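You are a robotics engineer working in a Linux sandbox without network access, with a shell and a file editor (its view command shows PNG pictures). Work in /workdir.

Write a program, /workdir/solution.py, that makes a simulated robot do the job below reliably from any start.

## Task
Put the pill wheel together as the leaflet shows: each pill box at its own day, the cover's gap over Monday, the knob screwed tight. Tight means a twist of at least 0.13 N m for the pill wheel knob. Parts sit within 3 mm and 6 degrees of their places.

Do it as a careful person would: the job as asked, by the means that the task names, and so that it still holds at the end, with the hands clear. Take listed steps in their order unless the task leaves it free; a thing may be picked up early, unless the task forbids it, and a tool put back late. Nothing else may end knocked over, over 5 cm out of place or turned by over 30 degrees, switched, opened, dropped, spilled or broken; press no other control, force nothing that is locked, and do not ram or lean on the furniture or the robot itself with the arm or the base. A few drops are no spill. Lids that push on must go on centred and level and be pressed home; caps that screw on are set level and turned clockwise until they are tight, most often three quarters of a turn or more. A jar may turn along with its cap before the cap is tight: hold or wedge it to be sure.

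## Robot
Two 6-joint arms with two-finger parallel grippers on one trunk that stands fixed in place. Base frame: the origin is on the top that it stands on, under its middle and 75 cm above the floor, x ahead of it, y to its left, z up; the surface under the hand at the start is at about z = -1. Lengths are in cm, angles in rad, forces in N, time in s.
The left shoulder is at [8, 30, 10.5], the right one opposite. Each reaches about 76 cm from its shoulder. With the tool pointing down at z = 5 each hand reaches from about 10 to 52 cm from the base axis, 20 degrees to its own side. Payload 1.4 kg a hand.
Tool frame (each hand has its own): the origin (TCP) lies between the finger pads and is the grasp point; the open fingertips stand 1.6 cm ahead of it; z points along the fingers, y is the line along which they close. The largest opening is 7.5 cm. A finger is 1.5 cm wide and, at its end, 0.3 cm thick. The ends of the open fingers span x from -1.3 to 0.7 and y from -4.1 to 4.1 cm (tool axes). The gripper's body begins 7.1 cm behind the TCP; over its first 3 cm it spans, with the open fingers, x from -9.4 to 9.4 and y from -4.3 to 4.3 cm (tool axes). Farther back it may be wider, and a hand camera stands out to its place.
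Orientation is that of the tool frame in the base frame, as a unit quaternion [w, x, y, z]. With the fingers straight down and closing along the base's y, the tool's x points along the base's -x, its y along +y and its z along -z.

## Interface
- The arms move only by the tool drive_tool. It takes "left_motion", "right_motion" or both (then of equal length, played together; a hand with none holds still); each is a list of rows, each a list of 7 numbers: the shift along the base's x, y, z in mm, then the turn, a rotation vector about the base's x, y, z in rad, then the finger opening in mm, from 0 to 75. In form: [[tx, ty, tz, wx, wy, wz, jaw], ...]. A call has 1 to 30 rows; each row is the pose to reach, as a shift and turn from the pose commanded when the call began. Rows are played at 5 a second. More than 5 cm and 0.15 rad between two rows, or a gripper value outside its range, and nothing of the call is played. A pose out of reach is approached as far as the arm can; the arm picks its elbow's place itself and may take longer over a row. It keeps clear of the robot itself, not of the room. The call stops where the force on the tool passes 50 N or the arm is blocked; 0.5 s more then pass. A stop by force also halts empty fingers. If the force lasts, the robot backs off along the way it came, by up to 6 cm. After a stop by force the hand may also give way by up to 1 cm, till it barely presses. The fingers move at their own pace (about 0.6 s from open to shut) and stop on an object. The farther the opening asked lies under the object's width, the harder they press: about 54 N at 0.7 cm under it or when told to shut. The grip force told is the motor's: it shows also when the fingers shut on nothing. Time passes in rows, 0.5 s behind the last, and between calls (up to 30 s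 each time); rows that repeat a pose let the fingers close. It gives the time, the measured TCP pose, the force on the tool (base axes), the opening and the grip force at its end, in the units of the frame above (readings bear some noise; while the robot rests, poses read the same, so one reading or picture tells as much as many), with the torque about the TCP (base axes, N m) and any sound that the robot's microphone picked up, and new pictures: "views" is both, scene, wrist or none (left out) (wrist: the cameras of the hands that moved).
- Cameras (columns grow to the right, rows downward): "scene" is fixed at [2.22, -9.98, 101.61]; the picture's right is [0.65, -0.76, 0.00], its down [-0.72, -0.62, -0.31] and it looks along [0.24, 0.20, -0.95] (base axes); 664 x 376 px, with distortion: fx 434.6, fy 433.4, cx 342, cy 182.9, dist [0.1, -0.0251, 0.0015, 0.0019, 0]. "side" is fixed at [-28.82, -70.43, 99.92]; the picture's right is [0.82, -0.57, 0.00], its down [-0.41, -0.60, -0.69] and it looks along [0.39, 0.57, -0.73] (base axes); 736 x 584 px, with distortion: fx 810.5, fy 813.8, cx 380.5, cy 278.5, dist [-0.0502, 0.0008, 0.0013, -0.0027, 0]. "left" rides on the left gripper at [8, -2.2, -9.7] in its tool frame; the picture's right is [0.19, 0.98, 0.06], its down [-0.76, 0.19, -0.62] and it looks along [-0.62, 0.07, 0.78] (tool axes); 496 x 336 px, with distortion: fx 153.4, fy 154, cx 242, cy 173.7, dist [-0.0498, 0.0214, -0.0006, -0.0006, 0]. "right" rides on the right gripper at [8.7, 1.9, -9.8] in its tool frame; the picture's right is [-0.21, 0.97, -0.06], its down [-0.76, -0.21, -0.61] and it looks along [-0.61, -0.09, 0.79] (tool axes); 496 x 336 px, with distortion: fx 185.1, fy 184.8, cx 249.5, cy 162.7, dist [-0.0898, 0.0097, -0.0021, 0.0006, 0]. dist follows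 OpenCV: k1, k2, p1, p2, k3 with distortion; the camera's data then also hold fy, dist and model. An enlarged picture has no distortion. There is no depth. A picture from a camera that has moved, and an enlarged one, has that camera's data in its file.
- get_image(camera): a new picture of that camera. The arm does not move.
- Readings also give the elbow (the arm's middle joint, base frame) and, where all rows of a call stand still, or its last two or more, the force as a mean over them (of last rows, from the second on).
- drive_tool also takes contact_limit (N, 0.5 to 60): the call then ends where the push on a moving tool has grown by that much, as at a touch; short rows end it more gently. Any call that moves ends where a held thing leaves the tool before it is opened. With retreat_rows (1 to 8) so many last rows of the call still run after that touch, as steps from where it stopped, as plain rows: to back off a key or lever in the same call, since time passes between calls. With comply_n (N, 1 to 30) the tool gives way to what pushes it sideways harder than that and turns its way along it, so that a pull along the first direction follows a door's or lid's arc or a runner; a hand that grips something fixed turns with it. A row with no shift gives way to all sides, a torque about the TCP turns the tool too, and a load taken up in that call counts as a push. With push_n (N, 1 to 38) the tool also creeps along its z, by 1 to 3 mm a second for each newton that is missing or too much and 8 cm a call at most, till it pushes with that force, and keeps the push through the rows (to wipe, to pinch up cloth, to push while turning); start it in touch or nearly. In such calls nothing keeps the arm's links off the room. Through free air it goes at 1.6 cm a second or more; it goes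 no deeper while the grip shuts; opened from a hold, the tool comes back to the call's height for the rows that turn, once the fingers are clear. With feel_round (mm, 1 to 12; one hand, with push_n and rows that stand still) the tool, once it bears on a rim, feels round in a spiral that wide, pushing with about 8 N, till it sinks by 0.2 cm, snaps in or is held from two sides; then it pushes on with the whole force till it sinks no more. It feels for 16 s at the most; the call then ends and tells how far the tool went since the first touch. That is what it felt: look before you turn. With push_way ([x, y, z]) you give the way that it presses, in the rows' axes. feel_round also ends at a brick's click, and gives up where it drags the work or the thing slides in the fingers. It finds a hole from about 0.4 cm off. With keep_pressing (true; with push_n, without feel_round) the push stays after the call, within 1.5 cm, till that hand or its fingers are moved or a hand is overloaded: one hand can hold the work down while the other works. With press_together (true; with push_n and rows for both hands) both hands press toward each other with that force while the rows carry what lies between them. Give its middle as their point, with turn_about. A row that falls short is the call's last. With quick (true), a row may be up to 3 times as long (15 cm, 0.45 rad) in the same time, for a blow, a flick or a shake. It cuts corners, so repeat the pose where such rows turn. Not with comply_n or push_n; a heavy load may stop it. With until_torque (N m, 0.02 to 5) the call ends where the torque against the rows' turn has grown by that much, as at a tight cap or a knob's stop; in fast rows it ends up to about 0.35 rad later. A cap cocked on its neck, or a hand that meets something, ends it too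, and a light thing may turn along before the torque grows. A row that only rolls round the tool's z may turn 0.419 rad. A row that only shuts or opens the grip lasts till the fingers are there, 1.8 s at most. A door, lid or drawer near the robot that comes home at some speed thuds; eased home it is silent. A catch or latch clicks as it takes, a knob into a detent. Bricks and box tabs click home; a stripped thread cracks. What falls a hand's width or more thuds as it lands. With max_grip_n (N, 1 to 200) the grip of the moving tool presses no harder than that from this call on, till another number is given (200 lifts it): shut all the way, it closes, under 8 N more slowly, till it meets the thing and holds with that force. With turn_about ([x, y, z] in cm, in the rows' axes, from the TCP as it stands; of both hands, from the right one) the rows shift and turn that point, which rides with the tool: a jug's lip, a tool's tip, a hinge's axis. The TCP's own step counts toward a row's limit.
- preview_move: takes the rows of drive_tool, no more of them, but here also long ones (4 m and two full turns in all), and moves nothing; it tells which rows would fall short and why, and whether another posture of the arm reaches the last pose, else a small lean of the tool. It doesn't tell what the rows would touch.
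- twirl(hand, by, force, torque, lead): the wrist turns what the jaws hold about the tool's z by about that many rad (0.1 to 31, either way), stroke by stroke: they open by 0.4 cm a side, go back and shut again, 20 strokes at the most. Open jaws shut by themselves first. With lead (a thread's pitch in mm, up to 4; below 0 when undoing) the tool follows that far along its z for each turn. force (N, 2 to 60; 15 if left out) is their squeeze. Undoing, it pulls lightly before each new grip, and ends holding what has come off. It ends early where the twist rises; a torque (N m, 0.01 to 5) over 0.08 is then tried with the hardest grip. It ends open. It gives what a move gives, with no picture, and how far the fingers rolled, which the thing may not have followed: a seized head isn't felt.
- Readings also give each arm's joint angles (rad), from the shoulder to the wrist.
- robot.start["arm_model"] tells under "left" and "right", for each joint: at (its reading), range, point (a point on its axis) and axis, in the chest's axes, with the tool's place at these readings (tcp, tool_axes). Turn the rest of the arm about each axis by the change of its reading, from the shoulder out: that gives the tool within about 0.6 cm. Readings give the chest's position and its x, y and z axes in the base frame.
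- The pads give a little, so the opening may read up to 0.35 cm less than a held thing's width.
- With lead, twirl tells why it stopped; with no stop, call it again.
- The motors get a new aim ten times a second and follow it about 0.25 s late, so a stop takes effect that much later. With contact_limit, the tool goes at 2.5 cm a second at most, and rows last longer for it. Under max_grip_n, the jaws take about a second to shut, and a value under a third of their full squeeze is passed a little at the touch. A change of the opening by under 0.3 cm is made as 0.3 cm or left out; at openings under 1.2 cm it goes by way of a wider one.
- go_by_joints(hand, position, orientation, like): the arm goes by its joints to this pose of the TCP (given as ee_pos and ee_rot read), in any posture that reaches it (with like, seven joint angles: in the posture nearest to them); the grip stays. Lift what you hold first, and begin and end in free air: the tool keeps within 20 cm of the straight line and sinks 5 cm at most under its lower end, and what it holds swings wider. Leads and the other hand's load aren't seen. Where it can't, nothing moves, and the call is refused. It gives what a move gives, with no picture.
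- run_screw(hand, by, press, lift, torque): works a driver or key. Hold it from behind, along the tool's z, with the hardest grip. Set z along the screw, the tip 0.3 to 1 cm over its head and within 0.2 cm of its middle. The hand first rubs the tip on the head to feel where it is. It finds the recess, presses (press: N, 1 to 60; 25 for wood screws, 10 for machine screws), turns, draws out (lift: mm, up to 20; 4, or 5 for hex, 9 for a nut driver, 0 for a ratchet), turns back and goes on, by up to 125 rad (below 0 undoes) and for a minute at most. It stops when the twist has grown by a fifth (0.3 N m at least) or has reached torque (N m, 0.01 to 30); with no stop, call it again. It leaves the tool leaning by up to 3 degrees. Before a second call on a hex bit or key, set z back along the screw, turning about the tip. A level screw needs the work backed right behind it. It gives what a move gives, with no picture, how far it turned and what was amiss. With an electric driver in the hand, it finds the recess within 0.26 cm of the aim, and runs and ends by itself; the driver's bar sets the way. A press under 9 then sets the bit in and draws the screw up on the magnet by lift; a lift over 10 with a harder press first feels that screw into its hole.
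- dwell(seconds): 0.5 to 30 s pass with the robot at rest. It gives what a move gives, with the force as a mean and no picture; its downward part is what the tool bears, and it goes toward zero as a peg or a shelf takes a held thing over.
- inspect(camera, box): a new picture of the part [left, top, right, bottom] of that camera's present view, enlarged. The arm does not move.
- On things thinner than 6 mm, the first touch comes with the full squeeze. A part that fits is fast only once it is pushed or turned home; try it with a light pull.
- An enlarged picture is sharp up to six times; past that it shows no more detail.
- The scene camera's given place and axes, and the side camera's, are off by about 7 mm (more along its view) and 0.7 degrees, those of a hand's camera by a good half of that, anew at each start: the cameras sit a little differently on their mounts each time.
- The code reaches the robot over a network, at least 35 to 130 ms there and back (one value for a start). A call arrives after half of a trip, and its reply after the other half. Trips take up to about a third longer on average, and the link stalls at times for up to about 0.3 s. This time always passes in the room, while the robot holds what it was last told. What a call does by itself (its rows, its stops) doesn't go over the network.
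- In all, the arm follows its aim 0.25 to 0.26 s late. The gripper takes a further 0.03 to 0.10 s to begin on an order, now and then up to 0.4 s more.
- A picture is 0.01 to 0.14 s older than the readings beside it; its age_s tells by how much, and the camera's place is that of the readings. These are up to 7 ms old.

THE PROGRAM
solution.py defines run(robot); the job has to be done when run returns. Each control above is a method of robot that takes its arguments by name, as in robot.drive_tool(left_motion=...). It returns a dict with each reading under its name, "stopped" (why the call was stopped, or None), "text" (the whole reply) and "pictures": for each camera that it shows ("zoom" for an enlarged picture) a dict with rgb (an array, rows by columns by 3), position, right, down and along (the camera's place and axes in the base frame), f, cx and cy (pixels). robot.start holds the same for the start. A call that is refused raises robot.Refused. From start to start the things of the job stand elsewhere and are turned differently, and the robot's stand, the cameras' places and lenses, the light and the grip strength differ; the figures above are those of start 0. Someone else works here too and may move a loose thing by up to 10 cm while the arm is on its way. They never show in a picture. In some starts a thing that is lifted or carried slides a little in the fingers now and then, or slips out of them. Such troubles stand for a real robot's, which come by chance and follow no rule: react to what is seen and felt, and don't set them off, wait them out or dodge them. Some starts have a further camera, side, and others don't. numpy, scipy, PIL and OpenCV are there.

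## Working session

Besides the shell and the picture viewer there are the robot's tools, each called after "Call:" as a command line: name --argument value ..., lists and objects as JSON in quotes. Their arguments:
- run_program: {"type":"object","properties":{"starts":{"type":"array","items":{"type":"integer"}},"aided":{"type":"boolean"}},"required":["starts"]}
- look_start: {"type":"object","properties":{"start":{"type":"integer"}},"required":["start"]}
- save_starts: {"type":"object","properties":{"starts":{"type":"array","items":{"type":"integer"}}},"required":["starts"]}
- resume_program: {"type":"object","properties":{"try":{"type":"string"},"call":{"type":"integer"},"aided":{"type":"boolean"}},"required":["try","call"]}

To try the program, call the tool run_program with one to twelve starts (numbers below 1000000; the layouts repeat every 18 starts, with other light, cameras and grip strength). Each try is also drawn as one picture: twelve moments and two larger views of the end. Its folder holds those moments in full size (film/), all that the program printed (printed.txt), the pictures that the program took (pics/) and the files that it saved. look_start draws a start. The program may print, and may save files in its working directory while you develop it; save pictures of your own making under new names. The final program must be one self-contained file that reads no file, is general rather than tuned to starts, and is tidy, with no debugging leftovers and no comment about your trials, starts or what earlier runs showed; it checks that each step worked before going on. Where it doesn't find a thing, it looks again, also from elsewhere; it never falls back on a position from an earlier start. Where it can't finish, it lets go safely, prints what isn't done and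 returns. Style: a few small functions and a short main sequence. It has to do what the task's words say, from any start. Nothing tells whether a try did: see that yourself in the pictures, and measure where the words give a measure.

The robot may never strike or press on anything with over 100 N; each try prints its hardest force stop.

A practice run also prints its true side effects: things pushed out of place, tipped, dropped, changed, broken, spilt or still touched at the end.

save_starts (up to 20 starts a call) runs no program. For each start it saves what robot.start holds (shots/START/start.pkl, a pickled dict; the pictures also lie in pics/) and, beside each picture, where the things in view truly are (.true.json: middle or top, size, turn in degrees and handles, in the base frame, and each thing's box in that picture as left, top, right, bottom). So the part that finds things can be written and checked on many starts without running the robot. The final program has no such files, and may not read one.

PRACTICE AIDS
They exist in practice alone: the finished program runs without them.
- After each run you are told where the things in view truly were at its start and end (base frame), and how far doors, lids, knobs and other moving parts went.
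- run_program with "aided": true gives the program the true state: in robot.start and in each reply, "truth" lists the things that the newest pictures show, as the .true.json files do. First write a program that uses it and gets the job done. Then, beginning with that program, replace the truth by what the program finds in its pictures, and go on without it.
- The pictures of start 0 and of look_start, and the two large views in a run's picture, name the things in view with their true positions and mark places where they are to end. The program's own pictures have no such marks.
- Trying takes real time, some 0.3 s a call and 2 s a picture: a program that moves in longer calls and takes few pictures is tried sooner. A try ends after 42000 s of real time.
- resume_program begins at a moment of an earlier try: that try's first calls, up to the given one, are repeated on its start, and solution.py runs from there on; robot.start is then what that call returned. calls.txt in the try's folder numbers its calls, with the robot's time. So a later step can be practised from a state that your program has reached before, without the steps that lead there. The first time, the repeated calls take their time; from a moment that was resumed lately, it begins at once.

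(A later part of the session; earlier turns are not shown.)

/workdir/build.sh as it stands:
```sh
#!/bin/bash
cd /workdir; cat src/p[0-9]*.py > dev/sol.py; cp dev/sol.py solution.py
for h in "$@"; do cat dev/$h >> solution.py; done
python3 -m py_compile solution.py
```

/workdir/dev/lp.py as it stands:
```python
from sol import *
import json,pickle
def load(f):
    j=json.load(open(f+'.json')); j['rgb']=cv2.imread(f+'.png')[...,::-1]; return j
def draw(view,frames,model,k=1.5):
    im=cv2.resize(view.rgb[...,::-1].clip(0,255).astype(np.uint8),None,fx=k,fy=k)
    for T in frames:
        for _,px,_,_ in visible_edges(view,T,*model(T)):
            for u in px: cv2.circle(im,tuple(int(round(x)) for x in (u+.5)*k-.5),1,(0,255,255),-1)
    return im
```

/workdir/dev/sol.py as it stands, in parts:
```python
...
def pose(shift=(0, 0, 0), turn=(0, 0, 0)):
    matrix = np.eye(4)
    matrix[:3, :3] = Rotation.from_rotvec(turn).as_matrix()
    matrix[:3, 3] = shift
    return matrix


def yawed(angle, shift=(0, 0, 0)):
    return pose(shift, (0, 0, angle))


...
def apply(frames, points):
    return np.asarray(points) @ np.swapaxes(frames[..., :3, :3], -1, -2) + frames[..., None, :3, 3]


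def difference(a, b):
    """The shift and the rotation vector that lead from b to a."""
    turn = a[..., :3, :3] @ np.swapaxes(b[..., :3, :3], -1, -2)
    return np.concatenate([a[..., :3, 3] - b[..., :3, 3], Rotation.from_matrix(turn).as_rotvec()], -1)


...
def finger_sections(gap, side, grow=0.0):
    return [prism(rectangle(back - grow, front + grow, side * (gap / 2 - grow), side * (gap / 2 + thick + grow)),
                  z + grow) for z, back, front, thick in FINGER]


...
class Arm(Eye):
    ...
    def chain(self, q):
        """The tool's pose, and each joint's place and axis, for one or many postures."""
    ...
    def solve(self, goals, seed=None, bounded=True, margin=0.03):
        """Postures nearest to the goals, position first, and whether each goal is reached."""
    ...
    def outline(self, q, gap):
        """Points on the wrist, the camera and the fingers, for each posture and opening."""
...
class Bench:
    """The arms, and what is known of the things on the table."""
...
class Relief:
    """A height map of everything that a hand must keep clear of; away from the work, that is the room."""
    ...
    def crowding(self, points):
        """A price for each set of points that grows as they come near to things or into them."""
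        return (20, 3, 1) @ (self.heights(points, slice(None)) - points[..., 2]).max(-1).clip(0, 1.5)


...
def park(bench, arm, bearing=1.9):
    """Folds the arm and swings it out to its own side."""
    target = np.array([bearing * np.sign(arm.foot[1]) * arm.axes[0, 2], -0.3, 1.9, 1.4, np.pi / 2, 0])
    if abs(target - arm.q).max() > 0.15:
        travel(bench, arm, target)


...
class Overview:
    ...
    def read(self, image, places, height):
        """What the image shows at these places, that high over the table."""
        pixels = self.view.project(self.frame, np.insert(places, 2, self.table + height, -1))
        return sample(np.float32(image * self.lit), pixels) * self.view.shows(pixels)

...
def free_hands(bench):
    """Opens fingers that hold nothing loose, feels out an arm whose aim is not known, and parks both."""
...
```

```bash
cd /workdir && cat > dev/e2.py <<'E'
def _run(robot):
    b=Bench(robot); free_hands(b); rng=np.random.default_rng(1); out=[]
    for a in b.arms:
        park(b,a,0); n=0
        while n<450:
            r,bear,z,roll,lean=rng.uniform((7,-2.2,1,-2.1,-.6),(24,1.2,9,2.1,.6)); bear*=np.sign(a.foot[1])
            g=yawed(bear+roll,(*(a.foot+r*np.array([np.cos(bear),np.sin(bear)])),z))@pose(turn=(0,np.pi+lean,0))
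            q,ok=a.solve(g[None],margin=.07)
            if not ok[0]: continue
            n+=1; mid=np.array([q[0,0],0.3,1.5,1.3,1.57,q[0,5]])
            qs=np.vstack([np.linspace(a.aim,mid,5)[1:],np.linspace(mid,q[0],4)[1:]])
            rows=np.c_[difference(a.chain(qs)[0],a.chain(a.aim)[0])*(10,10,10,1,1,1),np.full(7,57)].tolist()
            o=robot._r.preview_move(**{a.name+'_motion':rows}); out.append((a.name,q[0],(r,bear,z,roll,lean),o['text']))
        park(b,a)
    _pk.dump(out,open('prev.pkl','wb'))
E
./build.sh dbg.py e2.py; grep PLAN runs/027_start46/log.txt | sed -n 4,9p
```

```text
[115 210s] PLAN Wednesday box right from (15.8 6.1 -0.6) lean (10) w (4.0) to (32.3 0.4 1.5) True
[149 266s] PLAN Wednesday box right from (32.9 -0.3 1.8) lean (10) w (4.0) to (32.6 0.2 1.5) True
[151 269s] PLAN Thursday box right from (15.8 -22.2 -0.2) lean (10) w (4.0) to (35.1 -3.0 1.5) True
[174 299s] PLAN Thursday box right from (15.8 -22.2 -0.2) lean (0) w (4.0) to (35.0 -3.0 1.5) True
[189 318s] PLAN Thursday box right from (15.8 -22.2 -0.2) lean (0) w (4.9) to (20.0 -22.0 -0.2) False
[201 334s] PLAN Thursday box right from (15.8 -22.2 -0.2) lean (10) w (4.9) to (20.0 -22.0 -0.2) False
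```

Call:
run_program --starts '[3]' --aided true

```text
start 3: the program ran to its end; ended at 186 s after 912 calls; force stops 0; side effects: none; picture: runs/029_start3/film.png
truly, at the start (base frame, cm): 
truly, at the end (base frame, cm): pill wheel base middle [30.9, -8.8, 3.7], turned -93.0 degrees; monday pill box middle [46.3, 13.4, 1.5], turned 53.0 degrees; tuesday pill box middle [29.6, -41.9, 1.5], turned -68.0 degrees; wednesday pill box middle [7.1, -15.1, 1.5], turned -161.0 degrees; thursday pill box middle [27.7, 18.6, 1.5], turned -88.0 degrees; friday pill box middle [17.9, -26.7, 1.5], turned 145.0 degrees; saturday pill box middle [35.9, 9.7, 1.5], turned -114.0 degrees; sunday pill box middle [13.6, -1.6, 1.5], turned 93.0 degrees; pill wheel cover middle [16.1, -45.7, 0.7], turned 23.0 degrees; pill wheel knob middle [9.1, 10.8, 0.9], turned -167.0 degrees
```

```bash
cd /workdir && cat > /tmp/pv.py <<'E'
from lp import *
import re,collections
D=pickle.load(open('/workdir/runs/029_start3/prev.pkl','rb'))
class R: pass
r=R(); r.start=pickle.load(open('/workdir/shots/3/start.pkl','rb')); b=Bench(r)
print(collections.Counter(re.sub(r'[-\d.]+','#',d[3])[:110] for d in D).most_common(8))
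print(b.arms[0].range, b.arms[0].foot)
rel=Relief(b)
rows=[]
for name,q,p,t in D:
    a=b.arms[name=='right']; pts=a.outline(q[None],5.7); c=rel.crowding(pts)[0]
    bad='no clear posture' in t; short='short' in t
    rows.append((c,bad,short,*p))
rows=np.array(rows)
for lo,hi in ((0,.01),(.01,2),(2,7),(7,20),(20,99)):
    m=(rows[:,0]>=lo)&(rows[:,0]<hi); print(lo,hi,m.sum(),rows[m,1].sum(),rows[m,2].sum())
np.set_printoptions(precision=2,suppress=True,linewidth=150)
print(rows[(rows[:,0]<7)&(rows[:,1]>0)][:30])
print([d[3] for d,r in zip(D,rows) if r[2] and not r[1]][:3])
E
PYTHONPATH=dev:$PYTHONPATH python3 /tmp/pv.py 2>&1 | tail -60
```

```text
[('every row is in reach', 462), ("left hand would fall short: row # (row #: the arm would meet the robot's body; short by # cm and # rad; no cle", 133), ("right hand would fall short: row # (row #: the arm would meet the robot's body; short by # cm and # rad; no cl", 114), ("left hand would fall short: row #, #, #, # (row #: the arm would meet the robot's body; short by # cm and # ra", 55), ("right hand would fall short: row #, #, #, # (row #: the arm would meet the robot's body; short by # cm and # r", 53), ("left hand would fall short: row #, #, #, #, # (row #: the arm would meet the robot's body; short by # cm and #", 24), ("right hand would fall short: row #, #, #, #, # (row #: the arm would meet the robot's body; short by # cm and ", 21), ("right hand would fall short: row #, #, # (row #: the arm would meet the robot's body; short by # cm and # rad;", 12)]
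[[-2.58309  3.01942]
 [-1.53589  2.05949]
 [ 0.03491  3.05433]
 [-1.53589  1.53589]
 [ 0.03491  3.10669]
 [-2.05949  2.05949]] [ 6.   30.01]
0 0.01 183 6.0 12.0
0.01 2 135 28.0 36.0
2 7 59 18.0 25.0
7 20 12 5.0 7.0
20 99 511 307.0 358.0
[[ 0.    1.    1.   11.79 -1.47  6.11  1.28  0.56]
 [ 0.    1.    1.    9.56 -0.56  8.16 -0.32  0.11]
 [ 6.    1.    1.   12.1   0.57  4.73 -0.95 -0.26]
 [ 1.5   1.    1.   11.7  -0.77  4.78  1.26  0.17]
 [ 6.    1.    1.   14.17 -2.11  2.34  1.05 -0.5 ]
 [ 1.5   1.    1.   13.3  -1.09  6.74 -0.76  0.23]
 [ 0.    1.    1.   13.32 -1.8   5.2   1.26  0.47]
 [ 6.    1.    1.   11.74  0.02  8.57  1.28 -0.26]
 [ 6.    1.    1.   10.88  0.42  6.64  1.53 -0.42]
 [ 1.5   1.    1.   12.38  1.15  5.16  1.77  0.34]
 [ 6.    1.    1.   12.19 -0.06  3.79  1.31 -0.44]
 [ 1.79  1.    1.   11.85  1.05  6.26 -0.57  0.02]
 [ 0.    1.    1.   10.91 -0.27  5.35 -0.53  0.3 ]
 [ 0.    1.    1.   15.47 -0.22  5.27 -2.01  0.54]
 [ 1.5   1.    1.   10.62 -1.22  5.42 -0.46  0.19]
 [ 2.09  1.    1.    8.76  1.09  4.29 -0.1   0.34]
 [ 5.37  1.    1.   15.83 -1.77  1.04  1.24  0.49]
 [ 6.    1.    1.   12.08 -0.37  4.46  1.29 -0.5 ]
 [ 0.    1.    1.   12.72 -1.56  6.35 -1.39  0.57]
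 [ 0.35  1.    1.   14.41 -1.47  4.83  1.34  0.46]
 [ 1.5   1.    1.   12.01 -0.58  3.01  1.82 -0.21]
 [ 6.    1.    1.   11.1   0.17  5.82  1.31  0.22]
 [ 6.    1.    1.   11.1  -0.33  8.08  1.56 -0.44]
 [ 1.5   1.    1.   13.41 -1.22  5.66  1.28 -0.18]
 [ 0.22  1.    1.   14.74 -1.53  4.96  1.84  0.39]
 [ 1.5   1.    1.   13.13 -1.09  4.08 -1.93 -0.08]
 [ 1.5   1.    1.   13.5  -0.64  3.31 -2.06 -0.07]
 [ 1.5   1.    1.   13.96 -1.5   3.91 -0.89 -0.47]
 [ 6.    1.    1.   12.71  0.17  4.3  -2.06  0.07]
 [ 6.    1.    1.   11.14 -0.89  5.8  -1.58 -0.14]]
["left hand would fall short: row 4, 5, 6, 7 (row 4: the arm would meet the robot's body; short by 1.3 cm and 0.017 rad; another posture of the arm reaches the last pose)", "left hand would fall short: row 4, 5, 6, 7 (row 4: the arm would meet the robot's body; short by 12.4 cm and 0.454 rad; another posture of the arm reaches the last pose)", "left hand would fall short: row 3, 4, 5, 6, 7 (row 3: the arm would meet the robot's body; short by 6.9 cm and 0.017 rad; another posture of the arm reaches the last pose)"]
```

```bash
cd /workdir && cat > /tmp/pv.py <<'E'
from lp import *
D=pickle.load(open('/workdir/runs/029_start3/prev.pkl','rb'))
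class R: pass
r=R(); r.start=pickle.load(open('/workdir/shots/3/start.pkl','rb')); b=Bench(r)
rel=Relief(b)
G=np.array(list(product(np.arange(-10,10.1,1.),(0,),np.arange(-24,2.1,1.))))
X=[];Y=[];P=[];O=[];C=[]
for name,q,p,t in D:
    a=b.arms[name=='right']; pts=a.outline(q[None],5.7); c=rel.crowding(pts)[0]
    bad='no clear posture' in t; short='short' in t
    if short and (not bad or 'row 3' in t or 'row 4' in t or 'row 2' in t): continue
    T=a.chain(q)[0]; w=apply(T,G)
    X.append(norm(w[:,:2]-a.foot,axis=1)); Y.append(bad); P.append((*p,*q)); O.append(norm(pts[0,:,:2]-a.foot,axis=1)); C.append(c)
X,Y,P,O,C=map(np.array,(X,Y,P,O,C)); print(len(Y),Y.sum())
np.set_printoptions(precision=2,suppress=True,linewidth=150)
cov=np.zeros(len(Y),bool)
for it in range(6):
    thr=X[~Y].min(0); gain=((X<thr)&(Y&~cov)[:,None]).sum(0); i=gain.argmax(); cov|=X[:,i]<thr[i]; print(G[i],thr[i].round(1),gain[i],(Y&~cov).sum())
m=O.min(1)
for t in (6,7,8,9,10): print(t,'missed',(Y&(m>t)).sum(),'lost',(~Y&(m<t)).sum(),'of',(~Y).sum())
for nm,sl in (('wrist',slice(0,6)),('j5',slice(6,12)),('m3',slice(12,18)),('cam',slice(18,26)),('fing',slice(26,None))): print(nm,np.sort(O[~Y][:,sl].min(1))[[0,3,10,30]])
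print(P[Y&~cov][:12])
E
PYTHONPATH=dev:$PYTHONPATH python3 /tmp/pv.py 2>&1 | tail -60
```

```text
726 264
[-3.  0. -4.] 11.9 144 120
[  6.   0. -15.] 5.3 23 97
[-10.   0. -24.] 12.3 12 85
[-6.  0.  2.] 12.6 7 78
[ -4.   0. -10.] 12.1 3 75
[  7.   0. -24.] 3.8 2 73
6 missed 65 lost 43 of 462
7 missed 43 lost 65 of 462
8 missed 28 lost 102 of 462
9 missed 24 lost 143 of 462
10 missed 15 lost 182 of 462
wrist [ 7.23  8.37  9.42 10.1 ]
j5 [5.33 6.37 7.89 9.41]
m3 [14.31 15.78 16.59 17.47]
cam [1.52 3.38 4.33 5.64]
fing [5.97 6.54 7.19 8.07]
[[11.79 -1.47  6.11  1.28  0.56  0.81 -0.04  2.37  1.29  1.26  0.54]
 [ 9.56 -0.56  8.16 -0.32  0.11  0.69 -0.42  2.35  1.32  1.59 -0.2 ]
 [11.37 -1.95  3.06  1.11  0.24  1.5  -0.26  2.5   1.09  1.43  0.64]
 [12.16  1.2   3.1   1.47  0.13 -1.66 -0.43  2.57  1.07  1.46  1.  ]
 [11.62 -0.24  7.44 -0.98 -0.26  0.24 -0.68  2.45  1.22  1.36 -0.96]
 [13.48  0.1   2.63 -0.62  0.05  0.07 -0.27  2.47  0.99  1.59 -0.45]
 [12.1   0.57  4.73 -0.95 -0.26 -0.56 -0.66  2.55  1.09  1.36 -0.93]
 [11.7  -0.77  4.78  1.26  0.17  0.31 -0.38  2.48  1.16  1.45  0.8 ]
 [13.3  -1.09  6.74 -0.76  0.23  1.37 -0.18  2.28  1.24  1.68 -0.46]
 [15.01  0.76  2.1  -0.32  0.04 -0.68 -0.18  2.42  0.94  1.58 -0.24]
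 [12.73  0.14  2.75 -0.62 -0.14 -0.06 -0.51  2.57  0.96  1.5  -0.54]
 [ 9.69 -1.52  3.28  0.46  0.4   1.28 -0.03  2.4   1.17  1.49  0.2 ]]
```

```bash
cd /workdir && cat > /tmp/pv.py <<'E'
from lp import *
D=pickle.load(open('/workdir/runs/029_start3/prev.pkl','rb'))
class R: pass
r=R(); r.start=pickle.load(open('/workdir/shots/3/start.pkl','rb')); b=Bench(r)
G=np.array(list(product(np.arange(-14,14.1,1.),(-4,-2,0,2,4),np.arange(-24,2.1,1.))))
X=[];Y=[];P=[];O=[];C=[]
for name,q,p,t in D:
    a=b.arms[name=='right']
    bad='no clear posture' in t; short='short' in t
    if short and (not bad or 'row 3' in t or 'row 4' in t or 'row 2' in t): continue
    T,pl,ax=a.chain(q); w=apply(T,G)
    u=pl[2]-pl[1]; s=((w-pl[1])@u/(u@u)).clip(0,1)
    X.append(np.r_[norm(w[:,:2]-a.foot,axis=1),norm(w-pl[1],axis=1),norm(w-pl[1]-s[:,None]*u,axis=1)]); Y.append(bad); P.append((*p,*q))
X,Y,P=map(np.array,(X,Y,P)); print(len(Y),Y.sum())
np.set_printoptions(precision=2,suppress=True,linewidth=150)
cov=np.zeros(len(Y),bool)
for it in range(7):
    thr=np.sort(X[~Y],0)[2]; gain=((X<thr)&(Y&~cov)[:,None]).sum(0); i=gain.argmax(); cov|=X[:,i]<thr[i]; print(i//len(G),G[i%len(G)],thr[i].round(1),gain[i],(Y&~cov).sum())
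print(P[Y&~cov][:12]); print(np.sort(P[Y,7])[:10],np.sort(P[Y,0])[-10:])
E
PYTHONPATH=dev:$PYTHONPATH python3 /tmp/pv.py 2>&1 | tail -60
```

```text
726 264
1 [-2.  0. -8.] 10.6 165 99
2 [  7.   2. -13.] 6.1 22 77
0 [ -6.   0. -16.] 12.7 11 66
1 [ 7.  0. -5.] 4.9 8 58
0 [-2.  4.  1.] 9.2 6 52
0 [ 0. -4.  1.] 7.3 6 46
0 [ 14.  -4. -13.] 2.2 5 41
[[13.48  0.1   2.63 -0.62  0.05  0.07 -0.27  2.47  0.99  1.59 -0.45]
 [13.3  -1.09  6.74 -0.76  0.23  1.37 -0.18  2.28  1.24  1.68 -0.46]
 [12.73  0.14  2.75 -0.62 -0.14 -0.06 -0.51  2.57  0.96  1.5  -0.54]
 [13.32 -1.8   5.2   1.26  0.47  1.23 -0.05  2.36  1.21  1.28  0.63]
 [13.58 -1.63  1.6   1.56  0.44  0.95 -0.1   2.54  0.99  1.24  0.83]
 [14.86 -1.3   8.73 -0.43 -0.35  1.25 -0.65  2.41  1.07  1.41 -0.46]
 [21.49 -1.69  2.6   0.62 -0.28  1.7  -0.23  2.41  0.73  1.74  0.61]
 [11.85  1.05  6.26 -0.57  0.02 -0.89 -0.41  2.4   1.17  1.58 -0.41]
 [17.29 -1.49  7.34 -0.14  0.46  1.55  0.25  1.94  1.42  1.61 -0.08]
 [15.47 -0.22  5.27 -2.01  0.54  1.04 -0.31  2.57  1.09  2.06 -1.13]
 [13.62 -1.16  1.29  1.87  0.3   0.49 -0.36  2.67  0.95  1.29  1.17]
 [13.07 -1.47  1.55  0.99  0.55  0.99  0.19  2.34  1.11  1.31  0.44]]
[1.8  1.94 2.05 2.06 2.07 2.08 2.09 2.17 2.17 2.22] [17.6  18.44 19.27 19.31 21.49 22.18 22.22 23.2  23.35 23.94]
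```

```bash
cd /workdir; cp -r src /tmp/src_027; python3 - <<'E'
import re,glob
for r in sorted(glob.glob('runs/027_start*')):
    L=open(r+'/log.txt').read().split('\n'); on=False
    o=[]
    for l in L:
        if 'SURVEY' in l: on=True; o.append(l[:l.index('dia')].replace('SURVEY wheel','S'))
        m=re.match(r'\[(\d+) \d+s\]   wheel [\d.]+ d \(([^)]*)\)',l)
        if m and on:
            v=list(map(float,m[2].split()))
            if max(map(abs,v[:2]))>8 or abs(v[5])>2.5: o.append(f'{m[1]}:{v[0]},{v[1]},{v[5]}')
    print(r[-7:],' '.join(o)[:420])
E
grep -h "picked" runs/027*/log.txt | sed 's/.*hold (//; s/)//' | python3 -c "
import sys,numpy as np
a=np.array([list(map(float,l.split())) for l in sys.stdin]); print(len(a),a.mean(0).round(1),a.std(0).round(1),np.percentile(abs(a),95,0))"
```

```text
start15 [51 113s] S (33.3 -20.1) (-140.6)  [120 224s] S (33.3 -20.1) (-140.5)  [139 258s] S (33.3 -20.1) (-140.5)  [158 293s] S (33.3 -20.1) (-140.5)  [177 328s] S (33.3 -20.1) (-140.5)  [196 363s] S (33.3 -20.1) (-140.5)  [215 398s] S (33.3 -20.1) (-140.5)  [234 434s] S (33.3 -20.1) (-140.5) 
start42 [44 74s] S (34.0 25.6) (9.2)  [198 264s] S (34.0 25.6) (9.3)  [382 518s] S (34.0 25.6) (9.3)  [660 896s] S (34.0 25.6) (9.2) 
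start43 [49 101s] S (30.2 -0.6) (168.0)  [104 177s] S (30.2 -0.6) (168.2)  [123 210s] S (30.2 -0.6) (168.2)  [414 591s] S (30.2 -0.6) (168.1)  [608 841s] S (30.2 -0.6) (168.1) 
start44 [52 82s] S (30.9 -11.2) (-168.9)  [310 488s] S (30.9 -11.2) (-169.1)  787:2.3,-0.3,-2.9
start45 [52 107s] S (38.2 -11.4) (-82.5)  [247 424s] S (38.2 -11.4) (-82.5)  [465 727s] S (38.2 -11.3) (-82.5)  989:0.9,2.9,-2.6
start46 [46 78s] S (30.4 -4.0) (-104.2)  [174 299s] S (30.4 -4.0) (-104.1)  [189 318s] S (30.4 -4.0) (-104.1)  [201 334s] S (30.4 -4.0) (-104.1)  [220 362s] S (30.4 -4.0) (-104.1)  [238 385s] S (30.4 -4.0) (-104.1)  [261 415s] S (30.4 -4.0) (-104.1)  [280 440s] S (30.4 -4.0) (-104.1) 
start48 [62 136s] S (34.6 0.5) (-159.2)  [332 563s] S (34.6 0.5) (-159.6) 
start49 [51 81s] S (31.8 -7.3) (-82.7)  [478 786s] S (31.7 -7.3) (-83.1)  [539 894s] S (31.7 -7.3) (-83.1) 
start50 [46 79s] S (38.9 -10.0) (4.8)  [240 361s] S (38.9 -10.0) (4.6)  [437 621s] S (38.9 -10.0) (4.6)  [470 694s] S (38.9 -10.0) (4.6)  [604 896s] S (38.9 -10.0) (4.6)  [620 930s] S (38.9 -10.0) (4.6)  [636 954s] S (38.9 -10.0) (4.6)  [654 979s] S (38.9 -10.0) (4.6)  [672 1004s] S (38.9 -10.0) (4.6)  [690 1029s] S (38.9 -10.0) (4.6)  [706 1050s] S (38.9 -10.0) (4.6) 
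start52 [56 113s] S (37.9 -10.8) (-16.4)  [94 194s] S (37.9 -10.8) (-16.7)  [125 262s] S (37.9 -10.8) (-16.7) 
100 [ 0.1  0.  -0.4 -0.   0.3  0. ] [1.  0.8 1.3 0.6 0.6 0.4] [2.005 1.625 2.21  1.205 1.2   0.9  ]
```

```bash
cd /workdir && sed -n '/SEATED knob/,$p' runs/027_start45/log.txt | grep -v "see " | cut -c1-110 | awk 'NR<8 || NR>28' | tail -36; tail -32 runs/027_start45/joints.txt | head -22 | cut -c1-160
```

```text
[668 989s]   wheel 0.90 d (-1.2 -1.4 -0.5 -0.1 0.6 -0.2)
[675 1001s] STROKE gap 2.99 False (0.09 0.06 0.06) False
[678 1008s]   wheel 0.91 d (-3.0 3.7 0.5 0.0 -0.1 -1.1)
[685 1020s] STROKE gap 2.99 False (0.10 0.09 0.12) False
[688 1026s]   wheel 0.90 d (-2.5 2.8 -0.2 -0.1 0.1 -2.4)
[799 1234s]   wheel 0.90 d (-2.3 1.8 -0.3 0.1 0.1 -1.5)
[806 1246s] STROKE gap 2.87 False (0.06 0.07 0.10) False
[809 1254s]   wheel 0.88 d (-2.9 2.6 -0.0 -0.1 0.0 -2.4)
[816 1266s] STROKE gap 2.84 False (0.10 0.08 0.05) False
[819 1272s]   wheel 0.88 d (-1.2 0.7 0.0 -0.1 -0.0 -0.6)
[826 1285s] STROKE gap 2.84 False (0.08 0.11 0.08) False
[829 1291s]   wheel 0.90 d (0.0 0.3 -0.0 -0.1 0.1 0.0)
[836 1303s] STROKE gap 2.84 False (0.08 0.12 0.07) False
[839 1310s]   wheel 0.90 d (-3.3 2.2 0.1 -0.1 -0.2 -2.5)
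[846 1322s] STROKE gap 2.84 False (0.04 0.09 0.05) False
[849 1328s]   wheel 0.90 d (0.1 0.2 0.1 0.1 -0.0 -0.0)
[862 1346s] STROKE gap 2.84 True (0.08 0.10 0.07 0.11 0.08 0.06 0.08 0.08 0.09) False
[865 1353s]   wheel 0.90 d (0.3 0.8 -0.1 0.1 -0.1 -0.0)
[878 1371s] STROKE gap 2.84 True (0.09 0.09 0.11 0.08 0.05 0.08 0.09 0.04 0.06) False
[881 1377s]   wheel 0.88 d (-0.4 -0.2 -0.1 -0.1 0.2 0.0)
[894 1396s] STROKE gap 2.81 True (0.08 0.09 0.05 0.08 0.06 0.07 0.08 0.08 0.08) False
[897 1402s]   wheel 0.88 d (0.3 -0.5 0.0 0.0 -0.1 -0.1)
[911 1422s] STROKE gap 2.84 True (0.10 0.07 0.10 0.11 0.09 0.08 0.02 0.06 0.04) False
[914 1428s]   wheel 0.88 d (-0.3 1.1 -0.1 0.1 0.1 -0.0)
[927 1446s] STROKE gap 2.81 True (0.08 0.08 0.08 0.07 0.06 0.06 0.04 0.10 0.07) False
[930 1453s]   wheel 0.86 d (-0.3 -0.2 -0.1 -0.1 0.0 -0.1)
[943 1471s] STROKE gap 2.84 True (0.13 0.07 0.07 0.07 0.06 0.09 0.11 0.07 0.09) False
[946 1478s]   wheel 0.88 d (-0.1 -0.1 0.1 0.0 -0.1 0.0)
[959 1497s] STROKE gap 2.84 True (0.08 0.09 0.08 0.09 0.06 0.12 0.06 0.12 0.05) False
[962 1503s]   wheel 0.88 d (0.1 0.4 0.2 0.1 -0.0 -0.1)
[975 1522s] STROKE gap 2.84 True (0.07 0.06 0.07 0.05 0.11 0.06 0.07 0.08 0.09) False
[978 1528s]   wheel 0.89 d (-0.3 0.7 -0.1 -0.1 0.1 -0.1)
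[985 1538s] STROKE gap 2.81 True (0.15 0.18 0.64) True
[989 1544s]   wheel 0.87 d (0.9 2.9 -0.8 0.0 -0.4 -2.6)
[990 1544s] MISPLACED [] (-0.1 -0.2 0.4 -0.2 0.3 -0.6)
[992 1553s] END real 2212
954 r 4 moved (-13.6 -4.2 9.4 8.8 1.1 152.3) lead (-6.8 33.2 38.8 -34.1 -23.9 22.2) F (3.3 1.5 11.0) (0.05 -0.50 0.06)
955 r 4 moved (-14.1 -29.6 41.3 -17.1 -1.0 167.5) lead (-5.6 -7.5 32.1 -28.4 -22.8 16.3) F (6.0 3.1 6.3) (-0.17 0.03 0.12)
956 r 4 moved (-10.5 -33.6 49.0 -20.4 0.2 173.7) lead (-5.7 0.3 21.1 -20.0 -22.8 6.6) F (6.7 3.8 6.6) (-0.43 0.35 0.06)
957 r 4 moved (-7.4 -24.1 34.9 -9.1 0.1 155.6) lead (-6.0 -3.4 26.3 -23.1 -22.8 17.8) F (5.9 1.8 4.9) (-0.11 0.04 0.12)
958 r 4 moved (-5.0 -26.5 38.5 -9.0 -0.1 170.9) lead (-5.7 -5.8 28.8 -26.0 -22.7 16.8) F (4.6 2.2 5.8) (-0.09 -0.03 0.05)
959 r 3 moved (0.9 13.7 -21.1 22.8 0.4 9.1) lead (-6.5 21.1 -20.1 14.3 -23.1 7.7) F (-8.7 -4.4 -0.5) (0.19 -0.53 0.06)
960 r 4 moved (-1.0 4.2 -1.0 2.1 -1.9 3.8) lead (-5.5 16.8 -19.2 12.2 -21.2 3.8) F (-5.9 -2.4 -2.0) (-0.03 -0.08 0.04)
961 r 21 moved (119.0 161.0 -241.8 73.1 -0.4 -1453.8) lead (9.2 21.2 -21.2 16.9 -9.9 -12.6) F (-7.1 -5.9 -3.0) (-0.04 -0.07 -0.04)
964 r 3 moved (-0.5 -4.1 4.6 -5.2 -12.1 -3.8) lead (3.6 -22.4 7.3 1.4 -11.4 -9.0) F (6.7 4.1 2.8) (-0.08 -0.01 -0.05)
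965 r 4 moved (-0.1 -7.5 9.4 -7.1 -2.0 -0.6) lead (3.7 -14.9 -2.1 8.5 -9.4 -8.4) F (8.0 3.1 2.4) (-0.10 0.22 -0.02)
966 r 4 moved (-20.1 -4.8 11.0 -9.1 7.2 153.8) lead (-0.8 38.4 34.4 -30.1 7.5 15.0) F (5.6 3.4 13.0) (0.08 0.24 0.07)
967 r 4 moved (-19.4 -5.1 8.8 -3.0 -5.2 150.4) lead (0.3 36.7 36.3 -30.9 -11.1 20.7) F (5.7 2.3 12.7) (-0.10 -0.04 0.06)
968 r 4 moved (-14.7 -25.5 34.4 -21.2 7.4 160.9) lead (-2.7 2.8 19.9 -16.0 -6.4 16.7) F (7.6 2.7 5.3) (-0.17 0.33 0.07)
969 r 4 moved (-14.8 -3.5 9.3 5.4 2.7 155.2) lead (-4.3 38.2 35.1 -29.8 -21.0 19.6) F (2.7 1.0 11.4) (0.12 -0.41 0.05)
970 r 4 moved (-16.0 -33.4 47.1 -25.1 -1.5 170.8) lead (-3.2 3.8 18.2 -14.8 -19.3 8.5) F (6.4 3.8 6.3) (-0.37 0.28 0.11)
971 r 4 moved (-12.3 -12.0 22.2 0.1 1.3 155.3) lead (-3.8 40.6 30.6 -26.3 -20.6 14.8) F (3.4 1.5 12.5) (-0.07 -0.32 0.06)
972 r 4 moved (-10.6 -32.1 44.1 -18.2 -1.8 160.7) lead (-3.8 -1.1 24.4 -20.1 -18.7 18.1) F (5.0 1.5 5.6) (-0.08 0.02 0.07)
973 r 4 moved (-6.8 -28.0 39.7 -10.7 1.9 171.0) lead (-4.8 -0.9 24.8 -21.7 -20.6 13.8) F (5.9 1.8 6.7) (-0.05 -0.03 0.08)
974 r 4 moved (-4.9 -28.3 40.5 -11.2 -0.1 169.2) lead (-4.5 -1.5 25.2 -22.5 -20.4 14.5) F (5.0 0.7 5.1) (-0.02 -0.05 0.09)
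975 r 3 moved (0.2 15.8 -23.3 24.8 0.0 1.7) lead (-4.8 24.1 -23.2 16.5 -20.4 12.7) F (-8.4 -3.2 -0.3) (0.17 -0.52 0.03)
976 r 4 moved (0.7 12.5 -10.0 8.7 0.4 9.8) lead (-5.5 11.6 -13.2 7.9 -20.8 3.0) F (-3.7 -2.2 -1.6) (-0.04 0.01 0.09)
977 r 21 moved (118.9 152.1 -229.9 65.5 -2.0 -1456.8) lead (9.5 24.5 -27.2 20.3 -7.8 -10.7) F (-6.0 -4.6 -2.2) (0.02 -0.07 -0.06)
```

```bash
cd /workdir && PYTHONPATH=dev:$PYTHONPATH python3 - <<'E'
from lp import *
for depth in (1.6,1.3):
  for lean in np.radians(range(-50,51,10)):
    tool=pose(turn=(0,np.pi+lean,0))@pose((0,0,-.8))
    f=apply(tool,np.linspace(*finger_sections(0,1)[:2],53).reshape(-1,3)); b=f[f[:,2]<f[:,2].min()+depth,0]
    print(depth,round(np.degrees(lean)),'cam z',apply(tool,[(8,0,-9.7)])[0,2].round(1),'half',(np.ptp(b)/2).round(2),'off',(-(b.min()+b.max())/2/tool[0,0]).round(2))
E
```

```text
1.6 -50 cam z 0.6 half 1.34 off -0.59
1.6 -40 cam z 2.9 half 1.13 off -0.25
1.6 -30 cam z 5.1 half 1.05 off -0.03
1.6 -20 cam z 7.1 half 1.04 off 0.15
1.6 -10 cam z 9.0 half 1.09 off 0.33
1.6 0 cam z 10.5 half 1.21 off 0.58
1.6 10 cam z 11.7 half 1.46 off 0.74
1.6 20 cam z 12.6 half 1.85 off 1.08
1.6 30 cam z 13.1 half 2.05 off 1.3
1.6 40 cam z 13.2 half 2.07 off 1.43
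1.6 50 cam z 12.9 half 2.03 off 1.61
1.3 -50 cam z 0.6 half 1.17 off -0.31
1.3 -40 cam z 2.9 half 1.0 off -0.08
1.3 -30 cam z 5.1 half 0.94 off 0.05
1.3 -20 cam z 7.1 half 0.93 off 0.16
1.3 -10 cam z 9.0 half 0.98 off 0.29
1.3 0 cam z 10.5 half 1.09 off 0.46
1.3 10 cam z 11.7 half 1.29 off 0.57
1.3 20 cam z 12.6 half 1.61 off 0.82
1.3 30 cam z 13.1 half 2.05 off 1.3
1.3 40 cam z 13.2 half 2.07 off 1.43
1.3 50 cam z 12.9 half 2.03 off 1.61
```

```bash
cd /workdir && python3 - <<'E'
import re,glob
for r in sorted(glob.glob('runs/02[357]_start*')):
    try: L=open(r+'/log.txt').read().split('\n')
    except: continue
    held=False;o=[]
    for l in L:
        if 'picked' in l: held=True; n=0
        if 'INSERTED' in l or 'PLAN' in l or 'SETBACK' in l: held=False
        if 'left the tool' in l and '!!' in l: o.append('SLIP'+l[:6])
        m=re.match(r'\[(\d+) \d+s\]   see . (\w+) ([\d.]+) d \(([^)]*)\) seat',l)
        if m and held:
            v=list(map(float,m[4].split())); n+=1
            if max(map(abs,v[:3]))>2.5 or max(map(abs,v[3:]))>3: o.append(f'{m[1]}{m[2]}#{n}({m[4]})')
    if o: print(r[5:],' '.join(o)[:330])
E
```

```text
025_start37 101Tue#3(0.4 -3.5 0.6 0.7 -3.5 1.5) 279Fri#3(-1.1 1.3 2.7 -0.6 1.5 3.0)
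025_start40 147Wed#3(-0.8 -0.9 2.5 -2.0 -0.7 3.9) 179Wed#3(0.0 -0.8 2.3 -2.4 -1.1 4.3) 284Fri#3(-0.7 1.3 2.6 -0.4 2.6 4.5) 342Sun#3(2.6 -3.8 1.9 0.3 -0.2 0.4) 360cov#1(-0.3 0.1 -0.2 -0.2 0.5 3.1) 397kno#1(-0.8 -0.9 0.6 0.8 -0.6 8.0) 507kno#15(-0.1 0.6 0.3 1.8 -0.8 -3.8)
025_start41 100Tue#3(-1.5 1.5 1.8 0.8 1.3 3.8) 305cov#3(-0.1 0.1 -0.5 -0.2 -0.2 3.9)
025_start43 167Wed#3(-5.4 -3.8 6.4 -1.1 0.7 2.6) 174Wed#4(5.3 3.0 -5.5 -1.6 0.1 -2.5) 188Wed#7(-4.4 -3.0 5.3 -1.0 0.3 2.5) 195Wed#8(3.2 2.1 -3.2 0.7 -0.9 -1.0) 320Wed#17(-4.2 -2.7 5.3 -0.9 0.2 3.1) 325Wed#18(4.2 2.0 -4.6 0.0 0.1 -3.2) 411Wed#3(-5.2 -3.4 5.7 -0.5 0.5 3.0) 417Wed#4(5.4 3.4 -5.5 0.5 -0.4 -3.2) 453Wed#7(-4.0 -2.5 5.2 -0.8 0.1 3
025_start47 680Sat#5(-1.1 -0.6 2.6 -1.2 0.0 3.5)
025_start57 570Fri#3(-0.7 1.2 1.9 0.2 0.8 3.8) 638Sun#3(-3.5 1.3 1.3 0.3 0.2 1.0)
027_start42 267Wed#1(-0.1 2.0 -0.9 -5.0 0.9 -1.0)
027_start45 534cov#1(-0.3 -0.2 -12.1 -1.1 0.5 -0.3) 569kno#1(-1.7 -0.4 1.0 0.2 0.0 3.3)
027_start48 164Wed#1(0.3 -2.7 0.2 1.4 0.0 -0.5)
027_start49 120Tue#1(-2.6 -2.7 -1.9 0.4 -0.0 0.6)
027_start50 SLIP[593 8
```

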